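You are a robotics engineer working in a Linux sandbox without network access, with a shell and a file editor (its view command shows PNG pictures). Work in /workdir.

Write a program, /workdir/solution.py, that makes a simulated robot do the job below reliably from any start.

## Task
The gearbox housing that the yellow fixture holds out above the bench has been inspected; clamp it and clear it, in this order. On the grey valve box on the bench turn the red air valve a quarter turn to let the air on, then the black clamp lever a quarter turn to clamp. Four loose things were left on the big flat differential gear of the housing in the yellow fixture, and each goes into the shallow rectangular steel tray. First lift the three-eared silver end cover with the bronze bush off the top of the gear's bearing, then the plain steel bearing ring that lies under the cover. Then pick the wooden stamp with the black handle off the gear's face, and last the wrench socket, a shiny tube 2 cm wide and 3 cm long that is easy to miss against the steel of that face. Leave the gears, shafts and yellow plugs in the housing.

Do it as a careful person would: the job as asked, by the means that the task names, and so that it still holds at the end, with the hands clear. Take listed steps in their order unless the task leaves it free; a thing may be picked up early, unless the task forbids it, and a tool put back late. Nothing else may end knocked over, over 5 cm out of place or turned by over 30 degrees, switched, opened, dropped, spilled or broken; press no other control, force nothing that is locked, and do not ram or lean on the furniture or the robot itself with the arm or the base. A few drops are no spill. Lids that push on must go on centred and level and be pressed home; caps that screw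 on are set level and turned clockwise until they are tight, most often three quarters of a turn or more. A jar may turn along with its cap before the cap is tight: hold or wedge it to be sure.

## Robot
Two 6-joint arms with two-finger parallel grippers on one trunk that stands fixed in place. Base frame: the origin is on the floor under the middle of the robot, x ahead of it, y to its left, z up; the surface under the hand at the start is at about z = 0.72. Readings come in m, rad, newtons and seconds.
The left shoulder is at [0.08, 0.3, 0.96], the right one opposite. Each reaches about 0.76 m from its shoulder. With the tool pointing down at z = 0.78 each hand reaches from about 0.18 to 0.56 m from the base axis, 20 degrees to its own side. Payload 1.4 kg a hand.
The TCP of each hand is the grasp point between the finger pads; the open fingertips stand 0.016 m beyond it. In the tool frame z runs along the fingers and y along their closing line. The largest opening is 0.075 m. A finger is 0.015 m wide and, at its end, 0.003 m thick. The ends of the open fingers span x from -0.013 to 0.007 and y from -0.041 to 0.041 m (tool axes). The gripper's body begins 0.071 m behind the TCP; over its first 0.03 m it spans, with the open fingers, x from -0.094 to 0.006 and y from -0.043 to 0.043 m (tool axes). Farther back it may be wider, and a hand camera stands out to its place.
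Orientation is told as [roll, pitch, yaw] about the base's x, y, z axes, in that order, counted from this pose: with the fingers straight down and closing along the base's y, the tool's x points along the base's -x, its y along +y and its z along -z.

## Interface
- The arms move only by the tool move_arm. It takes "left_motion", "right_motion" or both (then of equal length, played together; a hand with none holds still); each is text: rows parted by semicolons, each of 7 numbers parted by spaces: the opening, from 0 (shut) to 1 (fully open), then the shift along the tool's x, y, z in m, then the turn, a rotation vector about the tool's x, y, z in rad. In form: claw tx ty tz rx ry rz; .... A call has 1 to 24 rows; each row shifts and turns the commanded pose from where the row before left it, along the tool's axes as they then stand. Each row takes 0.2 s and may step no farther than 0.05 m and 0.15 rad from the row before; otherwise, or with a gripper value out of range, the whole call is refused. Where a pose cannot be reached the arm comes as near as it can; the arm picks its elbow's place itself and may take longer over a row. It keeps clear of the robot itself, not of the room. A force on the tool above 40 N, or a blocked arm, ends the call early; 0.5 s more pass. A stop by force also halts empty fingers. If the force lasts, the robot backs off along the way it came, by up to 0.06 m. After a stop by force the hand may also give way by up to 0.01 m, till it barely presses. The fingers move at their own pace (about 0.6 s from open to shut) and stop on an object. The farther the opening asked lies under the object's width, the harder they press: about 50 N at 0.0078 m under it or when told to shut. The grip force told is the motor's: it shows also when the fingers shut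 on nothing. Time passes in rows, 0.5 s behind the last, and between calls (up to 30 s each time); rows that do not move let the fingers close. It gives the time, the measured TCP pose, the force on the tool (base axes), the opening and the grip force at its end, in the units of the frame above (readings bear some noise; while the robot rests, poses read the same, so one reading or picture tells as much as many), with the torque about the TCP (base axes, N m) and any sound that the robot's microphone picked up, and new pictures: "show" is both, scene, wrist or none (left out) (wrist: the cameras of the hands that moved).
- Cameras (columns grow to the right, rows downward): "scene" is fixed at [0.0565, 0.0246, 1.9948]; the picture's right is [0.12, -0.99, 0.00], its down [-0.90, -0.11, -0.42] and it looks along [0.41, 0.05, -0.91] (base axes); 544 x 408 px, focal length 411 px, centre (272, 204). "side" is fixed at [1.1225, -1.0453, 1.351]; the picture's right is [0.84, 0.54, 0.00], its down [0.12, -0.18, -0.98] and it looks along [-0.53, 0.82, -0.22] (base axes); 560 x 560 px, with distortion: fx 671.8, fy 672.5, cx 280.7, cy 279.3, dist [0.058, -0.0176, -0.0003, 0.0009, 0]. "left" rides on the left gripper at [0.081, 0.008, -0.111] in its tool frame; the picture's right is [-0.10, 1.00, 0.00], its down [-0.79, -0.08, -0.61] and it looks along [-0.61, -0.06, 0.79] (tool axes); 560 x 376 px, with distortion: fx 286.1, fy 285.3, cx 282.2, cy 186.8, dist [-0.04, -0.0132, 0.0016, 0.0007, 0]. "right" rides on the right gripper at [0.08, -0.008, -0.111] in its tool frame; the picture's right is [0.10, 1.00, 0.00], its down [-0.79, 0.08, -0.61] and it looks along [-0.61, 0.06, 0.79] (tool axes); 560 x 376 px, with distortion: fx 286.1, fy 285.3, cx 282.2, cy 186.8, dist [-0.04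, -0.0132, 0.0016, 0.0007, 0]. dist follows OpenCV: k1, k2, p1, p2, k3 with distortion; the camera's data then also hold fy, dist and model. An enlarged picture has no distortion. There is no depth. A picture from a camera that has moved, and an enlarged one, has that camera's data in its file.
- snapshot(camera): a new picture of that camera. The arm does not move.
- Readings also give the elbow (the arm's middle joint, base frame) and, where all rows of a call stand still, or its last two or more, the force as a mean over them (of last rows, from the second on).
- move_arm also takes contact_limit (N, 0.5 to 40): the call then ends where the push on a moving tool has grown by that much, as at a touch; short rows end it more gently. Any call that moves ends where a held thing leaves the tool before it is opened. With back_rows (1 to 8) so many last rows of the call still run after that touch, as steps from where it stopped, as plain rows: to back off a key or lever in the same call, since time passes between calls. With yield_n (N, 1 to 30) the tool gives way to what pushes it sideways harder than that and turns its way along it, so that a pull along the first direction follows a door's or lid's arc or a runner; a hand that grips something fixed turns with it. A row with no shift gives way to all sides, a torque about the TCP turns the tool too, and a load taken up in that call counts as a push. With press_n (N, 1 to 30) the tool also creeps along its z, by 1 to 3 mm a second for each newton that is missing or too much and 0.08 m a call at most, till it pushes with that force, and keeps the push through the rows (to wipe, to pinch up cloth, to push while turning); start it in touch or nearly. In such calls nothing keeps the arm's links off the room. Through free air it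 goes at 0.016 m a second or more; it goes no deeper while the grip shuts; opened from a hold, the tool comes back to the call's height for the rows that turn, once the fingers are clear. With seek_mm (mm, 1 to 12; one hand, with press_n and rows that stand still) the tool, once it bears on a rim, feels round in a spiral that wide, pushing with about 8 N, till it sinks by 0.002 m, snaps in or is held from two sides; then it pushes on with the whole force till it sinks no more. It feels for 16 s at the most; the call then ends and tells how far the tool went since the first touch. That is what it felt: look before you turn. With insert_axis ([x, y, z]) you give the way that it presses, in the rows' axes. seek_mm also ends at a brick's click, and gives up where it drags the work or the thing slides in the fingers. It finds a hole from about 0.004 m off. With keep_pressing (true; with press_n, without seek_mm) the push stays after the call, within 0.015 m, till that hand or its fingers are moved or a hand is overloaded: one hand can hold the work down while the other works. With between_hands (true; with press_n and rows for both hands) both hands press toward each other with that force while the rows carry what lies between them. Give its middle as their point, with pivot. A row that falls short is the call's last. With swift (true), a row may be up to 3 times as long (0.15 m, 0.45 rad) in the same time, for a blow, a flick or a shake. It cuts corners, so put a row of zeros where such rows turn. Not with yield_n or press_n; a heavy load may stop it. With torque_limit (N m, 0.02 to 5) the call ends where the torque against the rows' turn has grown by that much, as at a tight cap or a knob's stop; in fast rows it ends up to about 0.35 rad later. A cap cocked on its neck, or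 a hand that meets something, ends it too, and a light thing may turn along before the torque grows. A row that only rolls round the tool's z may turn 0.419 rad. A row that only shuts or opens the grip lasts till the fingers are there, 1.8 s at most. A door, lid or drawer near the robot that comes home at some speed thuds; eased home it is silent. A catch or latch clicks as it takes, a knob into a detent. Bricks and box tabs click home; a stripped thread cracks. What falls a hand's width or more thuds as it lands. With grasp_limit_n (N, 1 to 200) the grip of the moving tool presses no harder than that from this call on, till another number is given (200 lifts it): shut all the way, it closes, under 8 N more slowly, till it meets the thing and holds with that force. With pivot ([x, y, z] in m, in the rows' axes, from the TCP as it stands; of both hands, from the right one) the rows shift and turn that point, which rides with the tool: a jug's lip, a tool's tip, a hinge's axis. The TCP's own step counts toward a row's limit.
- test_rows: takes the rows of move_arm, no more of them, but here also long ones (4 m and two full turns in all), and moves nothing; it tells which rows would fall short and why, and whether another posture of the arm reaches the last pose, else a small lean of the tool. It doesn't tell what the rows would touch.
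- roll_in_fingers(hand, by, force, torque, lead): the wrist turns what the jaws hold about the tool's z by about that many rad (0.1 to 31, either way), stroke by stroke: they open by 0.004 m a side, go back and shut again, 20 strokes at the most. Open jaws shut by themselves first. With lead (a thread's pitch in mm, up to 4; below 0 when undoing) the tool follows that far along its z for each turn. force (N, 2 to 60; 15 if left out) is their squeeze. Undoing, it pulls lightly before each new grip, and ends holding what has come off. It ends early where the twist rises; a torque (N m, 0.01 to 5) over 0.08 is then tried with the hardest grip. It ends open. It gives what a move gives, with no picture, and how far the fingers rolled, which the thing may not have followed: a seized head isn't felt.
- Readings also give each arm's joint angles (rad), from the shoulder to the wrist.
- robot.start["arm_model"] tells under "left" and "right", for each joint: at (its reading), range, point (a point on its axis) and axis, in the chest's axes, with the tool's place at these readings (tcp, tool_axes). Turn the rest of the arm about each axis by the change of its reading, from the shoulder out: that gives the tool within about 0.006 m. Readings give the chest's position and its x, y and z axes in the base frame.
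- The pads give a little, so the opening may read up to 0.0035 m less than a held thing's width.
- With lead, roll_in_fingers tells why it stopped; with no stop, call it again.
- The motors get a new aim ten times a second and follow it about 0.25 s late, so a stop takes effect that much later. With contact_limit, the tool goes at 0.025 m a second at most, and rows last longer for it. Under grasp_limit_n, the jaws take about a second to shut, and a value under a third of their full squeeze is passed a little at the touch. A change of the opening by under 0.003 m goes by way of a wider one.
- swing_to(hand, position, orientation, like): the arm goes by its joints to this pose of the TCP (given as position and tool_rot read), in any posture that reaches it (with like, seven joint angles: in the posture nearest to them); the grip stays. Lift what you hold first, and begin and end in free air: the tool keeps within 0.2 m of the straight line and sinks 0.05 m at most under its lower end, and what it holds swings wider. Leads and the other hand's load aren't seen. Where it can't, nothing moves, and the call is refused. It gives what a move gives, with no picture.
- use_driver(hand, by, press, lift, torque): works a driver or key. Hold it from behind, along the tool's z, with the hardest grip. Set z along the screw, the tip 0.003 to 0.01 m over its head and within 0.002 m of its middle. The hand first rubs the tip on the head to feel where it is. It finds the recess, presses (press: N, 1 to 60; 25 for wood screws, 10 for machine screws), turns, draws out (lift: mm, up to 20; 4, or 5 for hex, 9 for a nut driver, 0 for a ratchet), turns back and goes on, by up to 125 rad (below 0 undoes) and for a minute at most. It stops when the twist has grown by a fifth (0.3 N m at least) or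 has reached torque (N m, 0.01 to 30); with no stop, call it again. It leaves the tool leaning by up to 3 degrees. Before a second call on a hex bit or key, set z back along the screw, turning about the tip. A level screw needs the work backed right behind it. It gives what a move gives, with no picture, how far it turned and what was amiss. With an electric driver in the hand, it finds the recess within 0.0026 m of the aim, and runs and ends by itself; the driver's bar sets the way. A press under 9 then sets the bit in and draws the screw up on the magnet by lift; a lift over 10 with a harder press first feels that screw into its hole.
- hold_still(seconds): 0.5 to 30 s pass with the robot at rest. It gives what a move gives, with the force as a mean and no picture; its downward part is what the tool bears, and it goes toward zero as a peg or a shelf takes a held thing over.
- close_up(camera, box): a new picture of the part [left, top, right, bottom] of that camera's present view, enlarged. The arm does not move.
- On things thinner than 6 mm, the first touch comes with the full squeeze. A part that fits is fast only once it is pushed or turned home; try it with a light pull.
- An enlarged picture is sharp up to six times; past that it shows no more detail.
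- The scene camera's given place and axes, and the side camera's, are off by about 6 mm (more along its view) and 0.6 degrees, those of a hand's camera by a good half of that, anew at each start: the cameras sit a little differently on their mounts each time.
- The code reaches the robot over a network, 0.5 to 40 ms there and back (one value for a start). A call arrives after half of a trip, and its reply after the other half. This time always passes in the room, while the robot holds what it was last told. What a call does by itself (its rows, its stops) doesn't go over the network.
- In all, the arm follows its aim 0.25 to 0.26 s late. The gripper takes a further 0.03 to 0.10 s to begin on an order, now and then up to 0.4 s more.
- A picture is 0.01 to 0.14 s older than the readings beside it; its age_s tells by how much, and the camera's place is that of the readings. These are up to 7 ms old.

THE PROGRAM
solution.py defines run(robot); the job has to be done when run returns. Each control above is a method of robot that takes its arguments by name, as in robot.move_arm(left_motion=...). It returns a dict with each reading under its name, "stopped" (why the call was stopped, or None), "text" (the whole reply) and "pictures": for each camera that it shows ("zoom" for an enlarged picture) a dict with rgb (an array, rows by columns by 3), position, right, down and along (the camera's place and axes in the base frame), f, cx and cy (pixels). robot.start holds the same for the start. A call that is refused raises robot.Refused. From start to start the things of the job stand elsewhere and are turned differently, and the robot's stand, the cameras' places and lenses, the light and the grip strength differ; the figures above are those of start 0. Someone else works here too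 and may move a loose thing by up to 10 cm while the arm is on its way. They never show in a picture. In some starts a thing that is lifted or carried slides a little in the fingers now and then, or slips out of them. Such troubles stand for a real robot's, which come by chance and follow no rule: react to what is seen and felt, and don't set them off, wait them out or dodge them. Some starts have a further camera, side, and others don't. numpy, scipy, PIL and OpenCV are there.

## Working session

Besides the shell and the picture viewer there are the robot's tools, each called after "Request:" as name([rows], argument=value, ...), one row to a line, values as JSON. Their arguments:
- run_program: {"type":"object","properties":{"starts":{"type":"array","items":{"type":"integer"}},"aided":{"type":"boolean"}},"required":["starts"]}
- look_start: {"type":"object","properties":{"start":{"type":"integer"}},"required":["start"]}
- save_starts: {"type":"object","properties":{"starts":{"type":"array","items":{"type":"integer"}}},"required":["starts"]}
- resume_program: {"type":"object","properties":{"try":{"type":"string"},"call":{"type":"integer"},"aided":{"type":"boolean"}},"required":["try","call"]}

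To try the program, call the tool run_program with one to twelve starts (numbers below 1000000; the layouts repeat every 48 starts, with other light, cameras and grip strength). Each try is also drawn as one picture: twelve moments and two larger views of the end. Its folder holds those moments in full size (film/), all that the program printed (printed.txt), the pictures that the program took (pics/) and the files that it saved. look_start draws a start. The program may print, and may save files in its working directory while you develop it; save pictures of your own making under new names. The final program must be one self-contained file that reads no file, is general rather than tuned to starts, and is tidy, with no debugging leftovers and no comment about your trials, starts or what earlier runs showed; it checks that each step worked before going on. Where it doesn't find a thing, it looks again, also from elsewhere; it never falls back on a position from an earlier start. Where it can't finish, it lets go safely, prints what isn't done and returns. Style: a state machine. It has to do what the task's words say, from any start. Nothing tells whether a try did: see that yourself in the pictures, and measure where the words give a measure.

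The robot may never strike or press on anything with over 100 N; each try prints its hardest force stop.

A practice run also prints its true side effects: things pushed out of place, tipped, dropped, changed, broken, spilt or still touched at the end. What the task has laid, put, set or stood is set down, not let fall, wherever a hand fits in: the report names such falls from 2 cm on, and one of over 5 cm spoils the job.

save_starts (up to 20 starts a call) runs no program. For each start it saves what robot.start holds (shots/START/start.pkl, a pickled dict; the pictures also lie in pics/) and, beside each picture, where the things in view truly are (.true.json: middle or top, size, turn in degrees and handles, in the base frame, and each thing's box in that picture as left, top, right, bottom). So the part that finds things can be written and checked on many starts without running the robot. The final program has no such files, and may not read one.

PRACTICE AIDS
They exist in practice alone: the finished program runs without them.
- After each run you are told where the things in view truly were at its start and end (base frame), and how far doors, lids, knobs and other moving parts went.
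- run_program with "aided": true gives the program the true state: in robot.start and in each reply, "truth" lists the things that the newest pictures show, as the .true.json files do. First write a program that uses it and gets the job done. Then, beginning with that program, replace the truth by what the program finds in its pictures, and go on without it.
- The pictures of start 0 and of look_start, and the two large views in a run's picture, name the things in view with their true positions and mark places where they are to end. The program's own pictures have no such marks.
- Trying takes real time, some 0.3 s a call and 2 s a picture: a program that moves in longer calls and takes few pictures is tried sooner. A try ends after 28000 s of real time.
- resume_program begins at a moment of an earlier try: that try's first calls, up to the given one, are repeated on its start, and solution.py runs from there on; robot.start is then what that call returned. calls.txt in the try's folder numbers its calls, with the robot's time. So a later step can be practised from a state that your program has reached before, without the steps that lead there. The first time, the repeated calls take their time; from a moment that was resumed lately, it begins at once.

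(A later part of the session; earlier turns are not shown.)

Request:
run_program(starts=[22,8,3009,52,19,3026,4015,4017], aided=true)

```text
start 22: the program ran to its end; ended at 498 s after 259 calls; force stops 0; side effects: none; picture: runs/060_start22/film.png
truly, at the start (base frame, m): red air valve middle [0.63, -0.146, 0.794], turned to 0.0 degrees (shut 0.0, open 90.0); black clamp lever middle [0.646, -0.255, 0.794], turned to 90.0 degrees (shut 0.0, open 90.0); bearing end cover middle [0.68, 0.246, 1.227], turned -90.0 degrees; steel drip tray middle [0.427, -0.175, 0.732], turned 147.0 degrees; bearing outer ring middle [0.677, 0.249, 1.209], turned -90.0 degrees; inspection stamp middle [0.608, 0.208, 1.195], turned -59.0 degrees; socket middle [0.615, 0.29, 1.175], turned -90.0 degrees; taper roller bearing middle [0.61, 0.31, 0.735], turned -90.0 degrees; taper roller bearing middle [0.61, 0.23, 0.735], turned -60.0 degrees; taper roller bearing middle [0.61, 0.15, 0.735], turned -30.0 degrees; blue parts tray middle [0.66, 0.19, 0.729], turned -90.0 degrees; taper roller bearing middle [0.61, 0.07, 0.735], turned 0.0 degrees; differential gear middle [0.677, 0.249, 1.111], turned -39.0 degrees; plugs drawer middle [0.436, -0.07, 0.597], slid to 0.0 (shut 0.0, open 0.36); bolts drawer middle [0.436, -0.57, 0.597], slid to 0.0 (shut 0.0, open 0.36); short-pinion output shaft middle [0.732, 0.135, 1.082], turned -22.0 degrees
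truly, at the end (base frame, m): red air valve middle [0.646, -0.13, 0.794], turned to 90.0 degrees (shut 0.0, open 90.0); black clamp lever middle [0.63, -0.271, 0.794], turned to -0.0 degrees (shut 0.0, open 90.0); bearing end cover middle [0.418, -0.22, 0.734], turned -132.0 degrees; steel drip tray middle [0.427, -0.175, 0.732], turned 147.0 degrees; bearing outer ring middle [0.418, -0.124, 0.732], turned -111.0 degrees; inspection stamp middle [0.484, -0.145, 0.758], turned -84.0 degrees; socket middle [0.335, -0.201, 0.738], turned -99.0 degrees; differential gear middle [0.677, 0.249, 1.111], turned -39.0 degrees; taper roller bearing middle [0.61, 0.23, 0.735], turned -60.0 degrees; taper roller bearing middle [0.61, 0.31, 0.735], turned -90.0 degrees; taper roller bearing middle [0.61, 0.15, 0.735], turned -30.0 degrees; blue parts tray middle [0.66, 0.19, 0.729], turned -90.0 degrees; short-pinion output shaft middle [0.732, 0.135, 1.082], turned -22.0 degrees; taper roller bearing middle [0.61, 0.07, 0.735], turned 0.0 degrees; gearbox housing middle [0.756, 0.218, 1.061], turned -39.0 degrees; wide-gear output shaft middle [0.808, 0.261, 1.079], turned -5.0 degrees
truly, parts that move: red air valve turns from 0 (shut) to 90 (open) degrees: 0 at the start, 0 to 90 on the way, 90 at the end; black clamp lever turns from 0 (shut) to 90 (open) degrees: 90 at the start, -0 to 90 on the way, -0 at the end; plugs drawer slides from 0 (shut) to 360 (open) mm: 0 at the start, 0 to 0 on the way, 0 at the end; bolts drawer slides from 0 (shut) to 360 (open) mm: 0 at the start, 0 to 0 on the way, 0 at the end; gauge plunger slides from 0 (shut) to 37 (open) mm: -0 at the start, -0 to -0 on the way, -0 at the end; gauge lifting lever turns from 0 (shut) to 60 (open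) degrees: -0 at the start, -0 to -0 on the way, -0 at the end; bronze bush slides from 0 (shut) to 11 (open) mm: 0 at the start, 0 to 0 on the way, 0 at the end; yellow clamp jaw slides from -3 (shut) to 40 (open) mm: 0.7 at the start, 0.7 to 0.7 on the way, 0.7 at the end
All done.
[498.5] END real 948

start 8: the program ran to its end; ended at 482 s after 232 calls; force stops 0; side effects: none; picture: runs/060_start8/film.png
truly, at the start (base frame, m): red air valve middle [0.53, -0.146, 0.794], turned to 0.0 degrees (shut 0.0, open 90.0); black clamp lever middle [0.546, -0.255, 0.794], turned to 90.0 degrees (shut 0.0, open 90.0); bearing end cover middle [0.58, 0.246, 1.227], turned -90.0 degrees; steel drip tray middle [0.307, -0.179, 0.732], turned -163.0 degrees; bearing outer ring middle [0.577, 0.249, 1.209], turned -90.0 degrees; inspection stamp middle [0.508, 0.208, 1.195], turned -59.0 degrees; socket middle [0.515, 0.29, 1.175], turned -90.0 degrees; taper roller bearing middle [0.51, 0.31, 0.735], turned -90.0 degrees; taper roller bearing middle [0.51, 0.23, 0.735], turned -60.0 degrees; taper roller bearing middle [0.51, 0.15, 0.735], turned -30.0 degrees; blue parts tray middle [0.56, 0.19, 0.729], turned -90.0 degrees; taper roller bearing middle [0.51, 0.07, 0.735], turned 0.0 degrees; differential gear middle [0.577, 0.249, 1.111], turned -39.0 degrees; plugs drawer middle [0.336, -0.07, 0.597], slid to 0.0 (shut 0.0, open 0.36); gauge plunger middle [0.59, -0.63, 0.801], slid to -0.0 (shut 0.0, open 0.037); bolts drawer middle [0.336, -0.57, 0.597], slid to 0.0 (shut 0.0, open 0.36)
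truly, at the end (base frame, m): red air valve middle [0.546, -0.13, 0.794], turned to 90.0 degrees (shut 0.0, open 90.0); black clamp lever middle [0.53, -0.271, 0.794], turned to -0.0 degrees (shut 0.0, open 90.0); bearing end cover middle [0.336, -0.214, 0.734], turned -148.0 degrees; steel drip tray middle [0.308, -0.181, 0.732], turned -162.0 degrees; bearing outer ring middle [0.263, -0.145, 0.732], turned 163.0 degrees; inspection stamp middle [0.331, -0.122, 0.758], turned -109.0 degrees; socket middle [0.281, -0.268, 0.738], turned -138.0 degrees; taper roller bearing middle [0.51, 0.31, 0.735], turned -90.0 degrees; taper roller bearing middle [0.51, 0.23, 0.735], turned -60.0 degrees; differential gear middle [0.577, 0.249, 1.111], turned -39.0 degrees; taper roller bearing middle [0.51, 0.15, 0.735], turned -30.0 degrees; blue parts tray middle [0.56, 0.19, 0.729], turned -90.0 degrees; short-pinion output shaft middle [0.632, 0.135, 1.082], turned -22.0 degrees; taper roller bearing middle [0.51, 0.07, 0.735], turned 0.0 degrees; gauge lifting lever middle [0.595, -0.674, 0.858], turned to -0.0 degrees (shut 0.0, open 60.0); gauge plunger middle [0.59, -0.63, 0.801], slid to -0.0 (shut 0.0, open 0.037)
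truly, parts that move: red air valve turns from 0 (shut) to 90 (open) degrees: 0 at the start, 0 to 90 on the way, 90 at the end; black clamp lever turns from 0 (shut) to 90 (open) degrees: 90 at the start, -0 to 90 on the way, -0 at the end; plugs drawer slides from 0 (shut) to 360 (open) mm: 0 at the start, 0 to 0 on the way, 0 at the end; gauge plunger slides from 0 (shut) to 37 (open) mm: -0 at the start, -0 to -0 on the way, -0 at the end; bolts drawer slides from 0 (shut) to 360 (open) mm: 0 at the start, 0 to 0 on the way, 0 at the end; gauge lifting lever turns from 0 (shut) to 60 (open) degrees: -0 at the start, -0 to -0 on the way, -0 at the end; bronze bush slides from 0 (shut) to 11 (open) mm: 0 at the start, 0 to 0 on the way, 0 at the end; yellow clamp jaw slides from -3 (shut) to 40 (open) mm: 0.7 at the start, 0.7 to 0.7 on the way, 0.7 at the end
All done.
[481.7] END real 886

start 3009: the program ran to its end; ended at 660 s after 328 calls; force stops 0; side effects: none; picture: runs/060_start3009/film.png
truly, at the start (base frame, m): red air valve middle [0.63, -0.146, 0.794], turned to 0.0 degrees (shut 0.0, open 90.0); black clamp lever middle [0.646, -0.255, 0.794], turned to 90.0 degrees (shut 0.0, open 90.0); bearing end cover middle [0.68, 0.246, 1.227], turned -90.0 degrees; steel drip tray middle [0.382, -0.171, 0.732], turned -75.0 degrees; bearing outer ring middle [0.677, 0.249, 1.209], turned -90.0 degrees; inspection stamp middle [0.608, 0.208, 1.195], turned -59.0 degrees; socket middle [0.615, 0.29, 1.175], turned -90.0 degrees; taper roller bearing middle [0.61, 0.31, 0.735], turned -90.0 degrees; taper roller bearing middle [0.61, 0.23, 0.735], turned -60.0 degrees; taper roller bearing middle [0.61, 0.15, 0.735],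 turned -30.0 degrees; blue parts tray middle [0.66, 0.19, 0.729], turned -90.0 degrees; taper roller bearing middle [0.61, 0.07, 0.735], turned 0.0 degrees; differential gear middle [0.677, 0.249, 1.111], turned -39.0 degrees; plugs drawer middle [0.436, -0.07, 0.597], slid to 0.0 (shut 0.0, open 0.36); bolts drawer middle [0.436, -0.57, 0.597], slid to 0.0 (shut 0.0, open 0.36); short-pinion output shaft middle [0.732, 0.135, 1.082], turned -22.0 degrees
truly, at the end (base frame, m): red air valve middle [0.646, -0.13, 0.794], turned to 90.0 degrees (shut 0.0, open 90.0); black clamp lever middle [0.63, -0.271, 0.794], turned to -0.0 degrees (shut 0.0, open 90.0); bearing end cover middle [0.432, -0.18, 0.734], turned -133.0 degrees; steel drip tray middle [0.382, -0.171, 0.732], turned -75.0 degrees; bearing outer ring middle [0.334, -0.158, 0.732], turned -148.0 degrees; inspection stamp middle [0.329, -0.217, 0.758], turned -84.0 degrees; socket middle [0.427, -0.107, 0.738], turned -130.0 degrees; differential gear middle [0.677, 0.249, 1.111], turned -39.0 degrees; taper roller bearing middle [0.61, 0.23, 0.735], turned -60.0 degrees; taper roller bearing middle [0.61, 0.31, 0.735], turned -90.0 degrees; taper roller bearing middle [0.61, 0.15, 0.735], turned -30.0 degrees; short-pinion output shaft middle [0.732, 0.135, 1.082], turned -22.0 degrees; blue parts tray middle [0.66, 0.19, 0.729], turned -90.0 degrees; taper roller bearing middle [0.61, 0.07, 0.735], turned 0.0 degrees; gearbox housing middle [0.756, 0.218, 1.061], turned -39.0 degrees; wide-gear output shaft middle [0.808, 0.261, 1.079], turned -5.0 degrees
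truly, parts that move: red air valve turns from 0 (shut) to 90 (open) degrees: 0 at the start, 0 to 90 on the way, 90 at the end; black clamp lever turns from 0 (shut) to 90 (open) degrees: 90 at the start, -0 to 90 on the way, -0 at the end; plugs drawer slides from 0 (shut) to 360 (open) mm: 0 at the start, 0 to 0 on the way, 0 at the end; bolts drawer slides from 0 (shut) to 360 (open) mm: 0 at the start, 0 to 0 on the way, 0 at the end; gauge plunger slides from 0 (shut) to 37 (open) mm: -0 at the start, -0 to -0 on the way, -0 at the end; gauge lifting lever turns from 0 (shut) to 60 (open) degrees: -0 at the start, -0 to -0 on the way, -0 at the end; bronze bush slides from 0 (shut) to 11 (open) mm: 0 at the start, 0 to 0 on the way, 0 at the end; yellow clamp jaw slides from -3 (shut) to 40 (open) mm: 0.7 at the start, 0.7 to 0.7 on the way, 0.7 at the end
Setback: the left arm stopped in row 24 (left hand): the held thing left the tool; the commanded pose is now the measured one.
Setback: the left arm stopped in row 7 (left hand): the held thing left the tool; the commanded pose is now the measured one.
All done.
[659.6] END real 1186

start 52: the program ran to its end; ended at 668 s after 276 calls; force stops 0; side effects: none; picture: runs/060_start52/film.png
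truly, at the start (base frame, m): red air valve middle [0.63, -0.096, 0.794], turned to 0.0 degrees (shut 0.0, open 90.0); black clamp lever middle [0.646, -0.205, 0.794], turned to 90.0 degrees (shut 0.0, open 90.0); bearing end cover middle [0.68, 0.296, 1.227], turned -90.0 degrees; steel drip tray middle [0.426, -0.122, 0.732], turned -46.0 degrees; bearing outer ring middle [0.677, 0.299, 1.209], turned -90.0 degrees; inspection stamp middle [0.608, 0.258, 1.195], turned -59.0 degrees; socket middle [0.615, 0.34, 1.175], turned -90.0 degrees; taper roller bearing middle [0.61, 0.28, 0.735], turned -60.0 degrees; taper roller bearing middle [0.61, 0.36, 0.735], turned -90.0 degrees; taper roller bearing middle [0.61, 0.2, 0.735], turned -30.0 degrees; blue parts tray middle [0.66, 0.24, 0.729], turned -90.0 degrees; taper roller bearing middle [0.61, 0.12, 0.735], turned 0.0 degrees; differential gear middle [0.677, 0.299, 1.111], turned -39.0 degrees; bolts drawer middle [0.436, -0.52, 0.597], slid to 0.0 (shut 0.0, open 0.36); gauge power key middle [0.678, -0.58, 0.855], slid to -0.0 (shut 0.0, open 0.002); short-pinion output shaft middle [0.732, 0.185, 1.082], turned -22.0 degrees
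truly, at the end (base frame, m): red air valve middle [0.646, -0.08, 0.794], turned to 90.0 degrees (shut 0.0, open 90.0); black clamp lever middle [0.63, -0.221, 0.794], turned to -0.0 degrees (shut 0.0, open 90.0); bearing end cover middle [0.41, -0.164, 0.734], turned -136.0 degrees; steel drip tray middle [0.426, -0.122, 0.732], turned -46.0 degrees; bearing outer ring middle [0.677, 0.298, 1.209], turned -90.0 degrees; inspection stamp middle [0.397, 0.315, 0.733], turned -122.0 degrees; socket middle [0.615, 0.34, 1.175], turned -90.0 degrees; differential gear middle [0.677, 0.299, 1.111], turned -39.0 degrees; short-pinion output shaft middle [0.732, 0.185, 1.082], turned -22.0 degrees; wide-gear output shaft middle [0.808, 0.311, 1.079], turned -5.0 degrees; gearbox housing middle [0.756, 0.268, 1.061], turned -39.0 degrees; yellow dust plug middle [0.793, 0.103, 1.151], turned -66.0 degrees; input shaft middle [0.836, 0.223, 1.125], turned 12.0 degrees; yellow dust plug middle [0.357, 0.724, 1.383], turned -90.0 degrees; bolts drawer middle [0.436, -0.52, 0.597], slid to 0.0 (shut 0.0, open 0.36); gauge power key middle [0.678, -0.58, 0.855], slid to -0.0 (shut 0.0, open 0.002)
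truly, parts that move: red air valve turns from 0 (shut) to 90 (open) degrees: 0 at the start, 0 to 90 on the way, 90 at the end; black clamp lever turns from 0 (shut) to 90 (open) degrees: 90 at the start, -0 to 90 on the way, -0 at the end; bolts drawer slides from 0 (shut) to 360 (open) mm: 0 at the start, 0 to 0 on the way, 0 at the end; gauge power key slides from 0 (shut) to 2 (open) mm: -0 at the start, -0 to -0 on the way, -0 at the end; plugs drawer slides from 0 (shut) to 360 (open) mm: 0 at the start, 0 to 0 on the way, 0 at the end; gauge plunger slides from 0 (shut) to 37 (open) mm: -0 at the start, -0 to -0 on the way, -0 at the end; gauge lifting lever turns from 0 (shut) to 60 (open) degrees: -0 at the start, -0 to -0 on the way, -0 at the end; bronze bush slides from 0 (shut) to 11 (open) mm: 0 at the start, 0 to 0 on the way, 0 at the end
Setback: the fingers did not get the end cover.
Setback: the fingers did not get the end cover.
Setback: the fingers did not get the stamp.
Setback: the stamp is not where it was.
Setback: the stamp is not where it was.
Setback: the stamp is not where it was.
Setback: the stamp is not where it was.
Setback: the stamp is not where it was.
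Setback: the stamp is not where it was.
Setback: the stamp is not where it was.
Not done: the bearing ring, the stamp, the socket.
[668.4] END real 1232

start 19: the program ran to its end; ended at 613 s after 320 calls; force stops 0; side effects: none; picture: runs/060_start19/film.png
truly, at the start (base frame, m): red air valve middle [0.343, -0.548, 0.794], turned to 0.0 degrees (shut 0.0, open 90.0); black clamp lever middle [0.276, -0.637, 0.794], turned to 90.0 degrees (shut 0.0, open 90.0); bearing end cover middle [0.655, -0.307, 1.227], turned -135.0 degrees; steel drip tray middle [0.247, -0.301, 0.732], turned -41.0 degrees; bearing outer ring middle [0.654, -0.303, 1.209], turned -135.0 degrees; inspection stamp middle [0.577, -0.282, 1.195], turned -104.0 degrees; socket middle [0.64, -0.23, 1.175], turned -135.0 degrees; gauge plunger middle [0.042, -0.933, 0.801], slid to -0.0 (shut 0.0, open 0.037); plugs drawer middle [0.259, -0.358, 0.597], slid to 0.0 (shut 0.0, open 0.36); taper roller bearing middle [0.481, -0.382, 0.735], turned -45.0 degrees; gauge lifting lever middle [0.015, -0.968, 0.858], turned to -0.0 degrees (shut 0.0, open 60.0); short-pinion output shaft middle [0.59, 0.365, 1.314], turned -95.0 degrees; gearbox housing middle [0.676, 0.366, 1.294], turned -112.0 degrees; input shaft middle [0.656, 0.277, 1.357], turned -61.0 degrees
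truly, at the end (base frame, m): red air valve middle [0.365, -0.548, 0.794], turned to 90.0 degrees (shut 0.0, open 90.0); black clamp lever middle [0.254, -0.637, 0.794], turned to -0.0 degrees (shut 0.0, open 90.0); bearing end cover middle [0.297, -0.275, 0.734], turned -69.0 degrees; steel drip tray middle [0.247, -0.301, 0.732], turned -41.0 degrees; bearing outer ring middle [0.386, -0.359, 0.728], turned -158.0 degrees; inspection stamp middle [0.577, -0.282, 1.195], turned -104.0 degrees; socket middle [0.64, -0.23, 1.175], turned -135.0 degrees; bronze bush middle [0.297, -0.275, 0.745], slid to 0.0 (shut 0.0, open 0.011); taper roller bearing middle [0.481, -0.382, 0.735], turned -45.0 degrees; taper roller bearing middle [0.537, -0.325, 0.735], turned -75.0 degrees; plugs drawer middle [0.259, -0.358, 0.597], slid to 0.0 (shut 0.0, open 0.36); blue parts tray middle [0.601, -0.332, 0.729], turned -135.0 degrees; taper roller bearing middle [0.594, -0.269, 0.735], turned -105.0 degrees; taper roller bearing middle [0.651, -0.212, 0.735], turned -135.0 degrees; steel spacer middle [0.64, -0.534, 0.729], turned -137.0 degrees; steel spacer middle [0.693, -0.481, 0.728], turned -134.0 degrees
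truly, parts that move: red air valve turns from 0 (shut) to 90 (open) degrees: 0 at the start, 0 to 90 on the way, 90 at the end; black clamp lever turns from 0 (shut) to 90 (open) degrees: 90 at the start, -0 to 90 on the way, -0 at the end; gauge plunger slides from 0 (shut) to 37 (open) mm: -0 at the start, -0 to -0 on the way, -0 at the end; plugs drawer slides from 0 (shut) to 360 (open) mm: 0 at the start, 0 to 0 on the way, 0 at the end; gauge lifting lever turns from 0 (shut) to 60 (open) degrees: -0 at the start, -0 to -0 on the way, -0 at the end; bronze bush slides from 0 (shut) to 11 (open) mm: 0 at the start, 0 to 0 on the way, 0 at the end; yellow clamp jaw slides from -3 (shut) to 40 (open) mm: 0.7 at the start, 0.7 to 0.7 on the way, 0.7 at the end
Setback: the way is beyond the reach of the right arm.
Setback: the way is beyond the reach of the right arm.
Setback: the way is beyond the reach of the right arm.
Setback: the way is beyond the reach of the right arm.
Setback: the way is beyond the reach of the right arm.
Setback: the way is beyond the reach of the right arm.
Setback: the way is beyond the reach of the right arm.
Setback: the way is beyond the reach of the right arm.
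Not done: the bearing ring, the stamp, the socket.
[613.1] END real 1107

start 3026: the program ran to its end; ended at 501 s after 261 calls; force stops 0; side effects: none; picture: runs/060_start3026/film.png
truly, at the start (base frame, m): red air valve middle [0.63, -0.146, 0.794], turned to 0.0 degrees (shut 0.0, open 90.0); black clamp lever middle [0.646, -0.255, 0.794], turned to 90.0 degrees (shut 0.0, open 90.0); bearing end cover middle [0.68, 0.246, 1.227], turned -90.0 degrees; steel drip tray middle [0.371, -0.115, 0.732], turned 87.0 degrees; bearing outer ring middle [0.677, 0.249, 1.209], turned -90.0 degrees; inspection stamp middle [0.608, 0.208, 1.195], turned -59.0 degrees; socket middle [0.615, 0.29, 1.175], turned -90.0 degrees; taper roller bearing middle [0.61, 0.31, 0.735], turned -90.0 degrees; taper roller bearing middle [0.61, 0.23, 0.735], turned -60.0 degrees; taper roller bearing middle [0.61, 0.15, 0.735], turned -30.0 degrees; blue parts tray middle [0.66, 0.19, 0.729], turned -90.0 degrees; taper roller bearing middle [0.61, 0.07, 0.735], turned 0.0 degrees; differential gear middle [0.677, 0.249, 1.111], turned -39.0 degrees; plugs drawer middle [0.436, -0.07, 0.597], slid to 0.0 (shut 0.0, open 0.36); bolts drawer middle [0.436, -0.57, 0.597], slid to 0.0 (shut 0.0, open 0.36); short-pinion output shaft middle [0.732, 0.135, 1.082], turned -22.0 degrees
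truly, at the end (base frame, m): red air valve middle [0.646, -0.13, 0.794], turned to 90.0 degrees (shut 0.0, open 90.0); black clamp lever middle [0.63, -0.271, 0.794], turned to -0.0 degrees (shut 0.0, open 90.0); bearing end cover middle [0.415, -0.131, 0.734], turned -126.0 degrees; steel drip tray middle [0.371, -0.115, 0.732], turned 87.0 degrees; bearing outer ring middle [0.33, -0.086, 0.732], turned -158.0 degrees; inspection stamp middle [0.309, -0.15, 0.758], turned -83.0 degrees; socket middle [0.437, -0.056, 0.738], turned -142.0 degrees; differential gear middle [0.677, 0.249, 1.111], turned -39.0 degrees; taper roller bearing middle [0.61, 0.23, 0.735], turned -60.0 degrees; taper roller bearing middle [0.61, 0.31, 0.735], turned -90.0 degrees; taper roller bearing middle [0.61, 0.15, 0.735], turned -30.0 degrees; short-pinion output shaft middle [0.732, 0.135, 1.082], turned -22.0 degrees; blue parts tray middle [0.66, 0.19, 0.729], turned -90.0 degrees; taper roller bearing middle [0.61, 0.07, 0.735], turned 0.0 degrees; gearbox housing middle [0.756, 0.218, 1.061], turned -39.0 degrees; wide-gear output shaft middle [0.808, 0.261, 1.079], turned -5.0 degrees
truly, parts that move: red air valve turns from 0 (shut) to 90 (open) degrees: 0 at the start, 0 to 90 on the way, 90 at the end; black clamp lever turns from 0 (shut) to 90 (open) degrees: 90 at the start, -0 to 90 on the way, -0 at the end; plugs drawer slides from 0 (shut) to 360 (open) mm: 0 at the start, 0 to 0 on the way, 0 at the end; bolts drawer slides from 0 (shut) to 360 (open) mm: 0 at the start, 0 to 0 on the way, 0 at the end; gauge plunger slides from 0 (shut) to 37 (open) mm: -0 at the start, -0 to -0 on the way, -0 at the end; gauge lifting lever turns from 0 (shut) to 60 (open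) degrees: -0 at the start, -0 to -0 on the way, -0 at the end; bronze bush slides from 0 (shut) to 11 (open) mm: 0 at the start, 0 to 0 on the way, 0 at the end; yellow clamp jaw slides from -3 (shut) to 40 (open) mm: 0.7 at the start, 0.7 to 0.7 on the way, 0.7 at the end
All done.
[501.4] END real 981

start 4015: the program ran to its end; ended at 500 s after 265 calls; force stops 0; side effects: none; picture: runs/060_start4015/film.png
truly, at the start (base frame, m): red air valve middle [0.63, -0.146, 0.794], turned to 0.0 degrees (shut 0.0, open 90.0); black clamp lever middle [0.646, -0.255, 0.794], turned to 90.0 degrees (shut 0.0, open 90.0); bearing end cover middle [0.68, 0.246, 1.227], turned -90.0 degrees; steel drip tray middle [0.396, -0.098, 0.732], turned -133.0 degrees; bearing outer ring middle [0.677, 0.249, 1.209], turned -90.0 degrees; inspection stamp middle [0.608, 0.208, 1.195], turned -59.0 degrees; socket middle [0.615, 0.29, 1.175], turned -90.0 degrees; taper roller bearing middle [0.61, 0.31, 0.735], turned -90.0 degrees; taper roller bearing middle [0.61, 0.23, 0.735], turned -60.0 degrees; taper roller bearing middle [0.61, 0.15, 0.735], turned -30.0 degrees; blue parts tray middle [0.66, 0.19, 0.729], turned -90.0 degrees; taper roller bearing middle [0.61, 0.07, 0.735], turned 0.0 degrees; plugs drawer middle [0.436, -0.07, 0.597], slid to 0.0 (shut 0.0, open 0.36); differential gear middle [0.677, 0.249, 1.111], turned -39.0 degrees; bolts drawer middle [0.436, -0.57, 0.597], slid to 0.0 (shut 0.0, open 0.36); short-pinion output shaft middle [0.732, 0.135, 1.082], turned -22.0 degrees
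truly, at the end (base frame, m): red air valve middle [0.646, -0.13, 0.794], turned to 90.0 degrees (shut 0.0, open 90.0); black clamp lever middle [0.63, -0.271, 0.794], turned to -0.0 degrees (shut 0.0, open 90.0); bearing end cover middle [0.409, -0.14, 0.734], turned -128.0 degrees; steel drip tray middle [0.396, -0.098, 0.732], turned -133.0 degrees; bearing outer ring middle [0.378, -0.046, 0.732], turned -91.0 degrees; inspection stamp middle [0.314, -0.081, 0.758], turned -79.0 degrees; socket middle [0.468, -0.106, 0.738], turned -95.0 degrees; differential gear middle [0.677, 0.249, 1.111], turned -39.0 degrees; taper roller bearing middle [0.61, 0.31, 0.735], turned -90.0 degrees; taper roller bearing middle [0.61, 0.23, 0.735], turned -60.0 degrees; taper roller bearing middle [0.61, 0.15, 0.735], turned -30.0 degrees; short-pinion output shaft middle [0.732, 0.135, 1.082], turned -22.0 degrees; blue parts tray middle [0.66, 0.19, 0.729], turned -90.0 degrees; taper roller bearing middle [0.61, 0.07, 0.735], turned 0.0 degrees; gearbox housing middle [0.756, 0.218, 1.061], turned -39.0 degrees; wide-gear output shaft middle [0.808, 0.261, 1.079], turned -5.0 degrees
truly, parts that move: red air valve turns from 0 (shut) to 90 (open) degrees: 0 at the start, 0 to 90 on the way, 90 at the end; black clamp lever turns from 0 (shut) to 90 (open) degrees: 90 at the start, -0 to 90 on the way, -0 at the end; plugs drawer slides from 0 (shut) to 360 (open) mm: 0 at the start, 0 to 0 on the way, 0 at the end; bolts drawer slides from 0 (shut) to 360 (open) mm: 0 at the start, 0 to 0 on the way, 0 at the end; gauge plunger slides from 0 (shut) to 37 (open) mm: -0 at the start, -0 to -0 on the way, -0 at the end; gauge lifting lever turns from 0 (shut) to 60 (open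) degrees: -0 at the start, -0 to -0 on the way, -0 at the end; bronze bush slides from 0 (shut) to 11 (open) mm: 0 at the start, 0 to 0 on the way, 0 at the end; yellow clamp jaw slides from -3 (shut) to 40 (open) mm: 0.7 at the start, 0.7 to 0.7 on the way, 0.7 at the end
All done.
[500.1] END real 943

start 4017: the program ran to its end; ended at 203 s after 126 calls; force stops 0; side effects: end cover was dragged, not carried; picture: runs/060_start4017/film.png
truly, at the start (base frame, m): red air valve middle [0.63, -0.146, 0.794], turned to 0.0 degrees (shut 0.0, open 90.0); black clamp lever middle [0.646, -0.255, 0.794], turned to 90.0 degrees (shut 0.0, open 90.0); bearing end cover middle [0.68, 0.246, 1.227], turned -90.0 degrees; steel drip tray middle [0.382, -0.171, 0.732], turned -75.0 degrees; bearing outer ring middle [0.677, 0.249, 1.209], turned -90.0 degrees; inspection stamp middle [0.608, 0.208, 1.195], turned -59.0 degrees; socket middle [0.615, 0.29, 1.175], turned -90.0 degrees; taper roller bearing middle [0.61, 0.31, 0.735], turned -90.0 degrees; taper roller bearing middle [0.61, 0.23, 0.735], turned -60.0 degrees; taper roller bearing middle [0.61, 0.15, 0.735], turned -30.0 degrees; blue parts tray middle [0.66, 0.19, 0.729], turned -90.0 degrees; taper roller bearing middle [0.61, 0.07, 0.735], turned 0.0 degrees; differential gear middle [0.677, 0.249, 1.111], turned -39.0 degrees; plugs drawer middle [0.436, -0.07, 0.597], slid to 0.0 (shut 0.0, open 0.36); bolts drawer middle [0.436, -0.57, 0.597], slid to 0.0 (shut 0.0, open 0.36); short-pinion output shaft middle [0.732, 0.135, 1.082], turned -22.0 degrees
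truly, at the end (base frame, m): red air valve middle [0.646, -0.13, 0.794], turned to 90.0 degrees (shut 0.0, open 90.0); black clamp lever middle [0.63, -0.271, 0.794], turned to -0.0 degrees (shut 0.0, open 90.0); bearing end cover middle [0.785, 0.172, 1.128], turned -64.0 degrees; steel drip tray middle [0.382, -0.171, 0.732], turned -75.0 degrees; bearing outer ring middle [0.701, 0.245, 1.201], turned -96.0 degrees; inspection stamp middle [0.608, 0.209, 1.195], turned -59.0 degrees; socket middle [0.615, 0.29, 1.175], turned -90.0 degrees; bolts drawer middle [0.436, -0.57, 0.597], slid to 0.0 (shut 0.0, open 0.36)
truly, parts that move: red air valve turns from 0 (shut) to 90 (open) degrees: 0 at the start, 0 to 90 on the way, 90 at the end; black clamp lever turns from 0 (shut) to 90 (open) degrees: 90 at the start, -0 to 90 on the way, -0 at the end; plugs drawer slides from 0 (shut) to 360 (open) mm: 0 at the start, 0 to 0 on the way, 0 at the end; bolts drawer slides from 0 (shut) to 360 (open) mm: 0 at the start, 0 to 0 on the way, 0 at the end; gauge plunger slides from 0 (shut) to 37 (open) mm: -0 at the start, -0 to -0 on the way, -0 at the end; gauge lifting lever turns from 0 (shut) to 60 (open) degrees: -0 at the start, -0 to -0 on the way, -0 at the end; bronze bush slides from 0 (shut) to 11 (open) mm: 0 at the start, 0 to 0 on the way, 0 at the end; yellow clamp jaw slides from -3 (shut) to 40 (open) mm: 0.7 at the start, 0.7 to 0.7 on the way, 0.7 at the end
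Setback: the fingers did not get the end cover.
Not done: the end cover, the bearing ring, the stamp, the socket.
[201.4] END real 489
```

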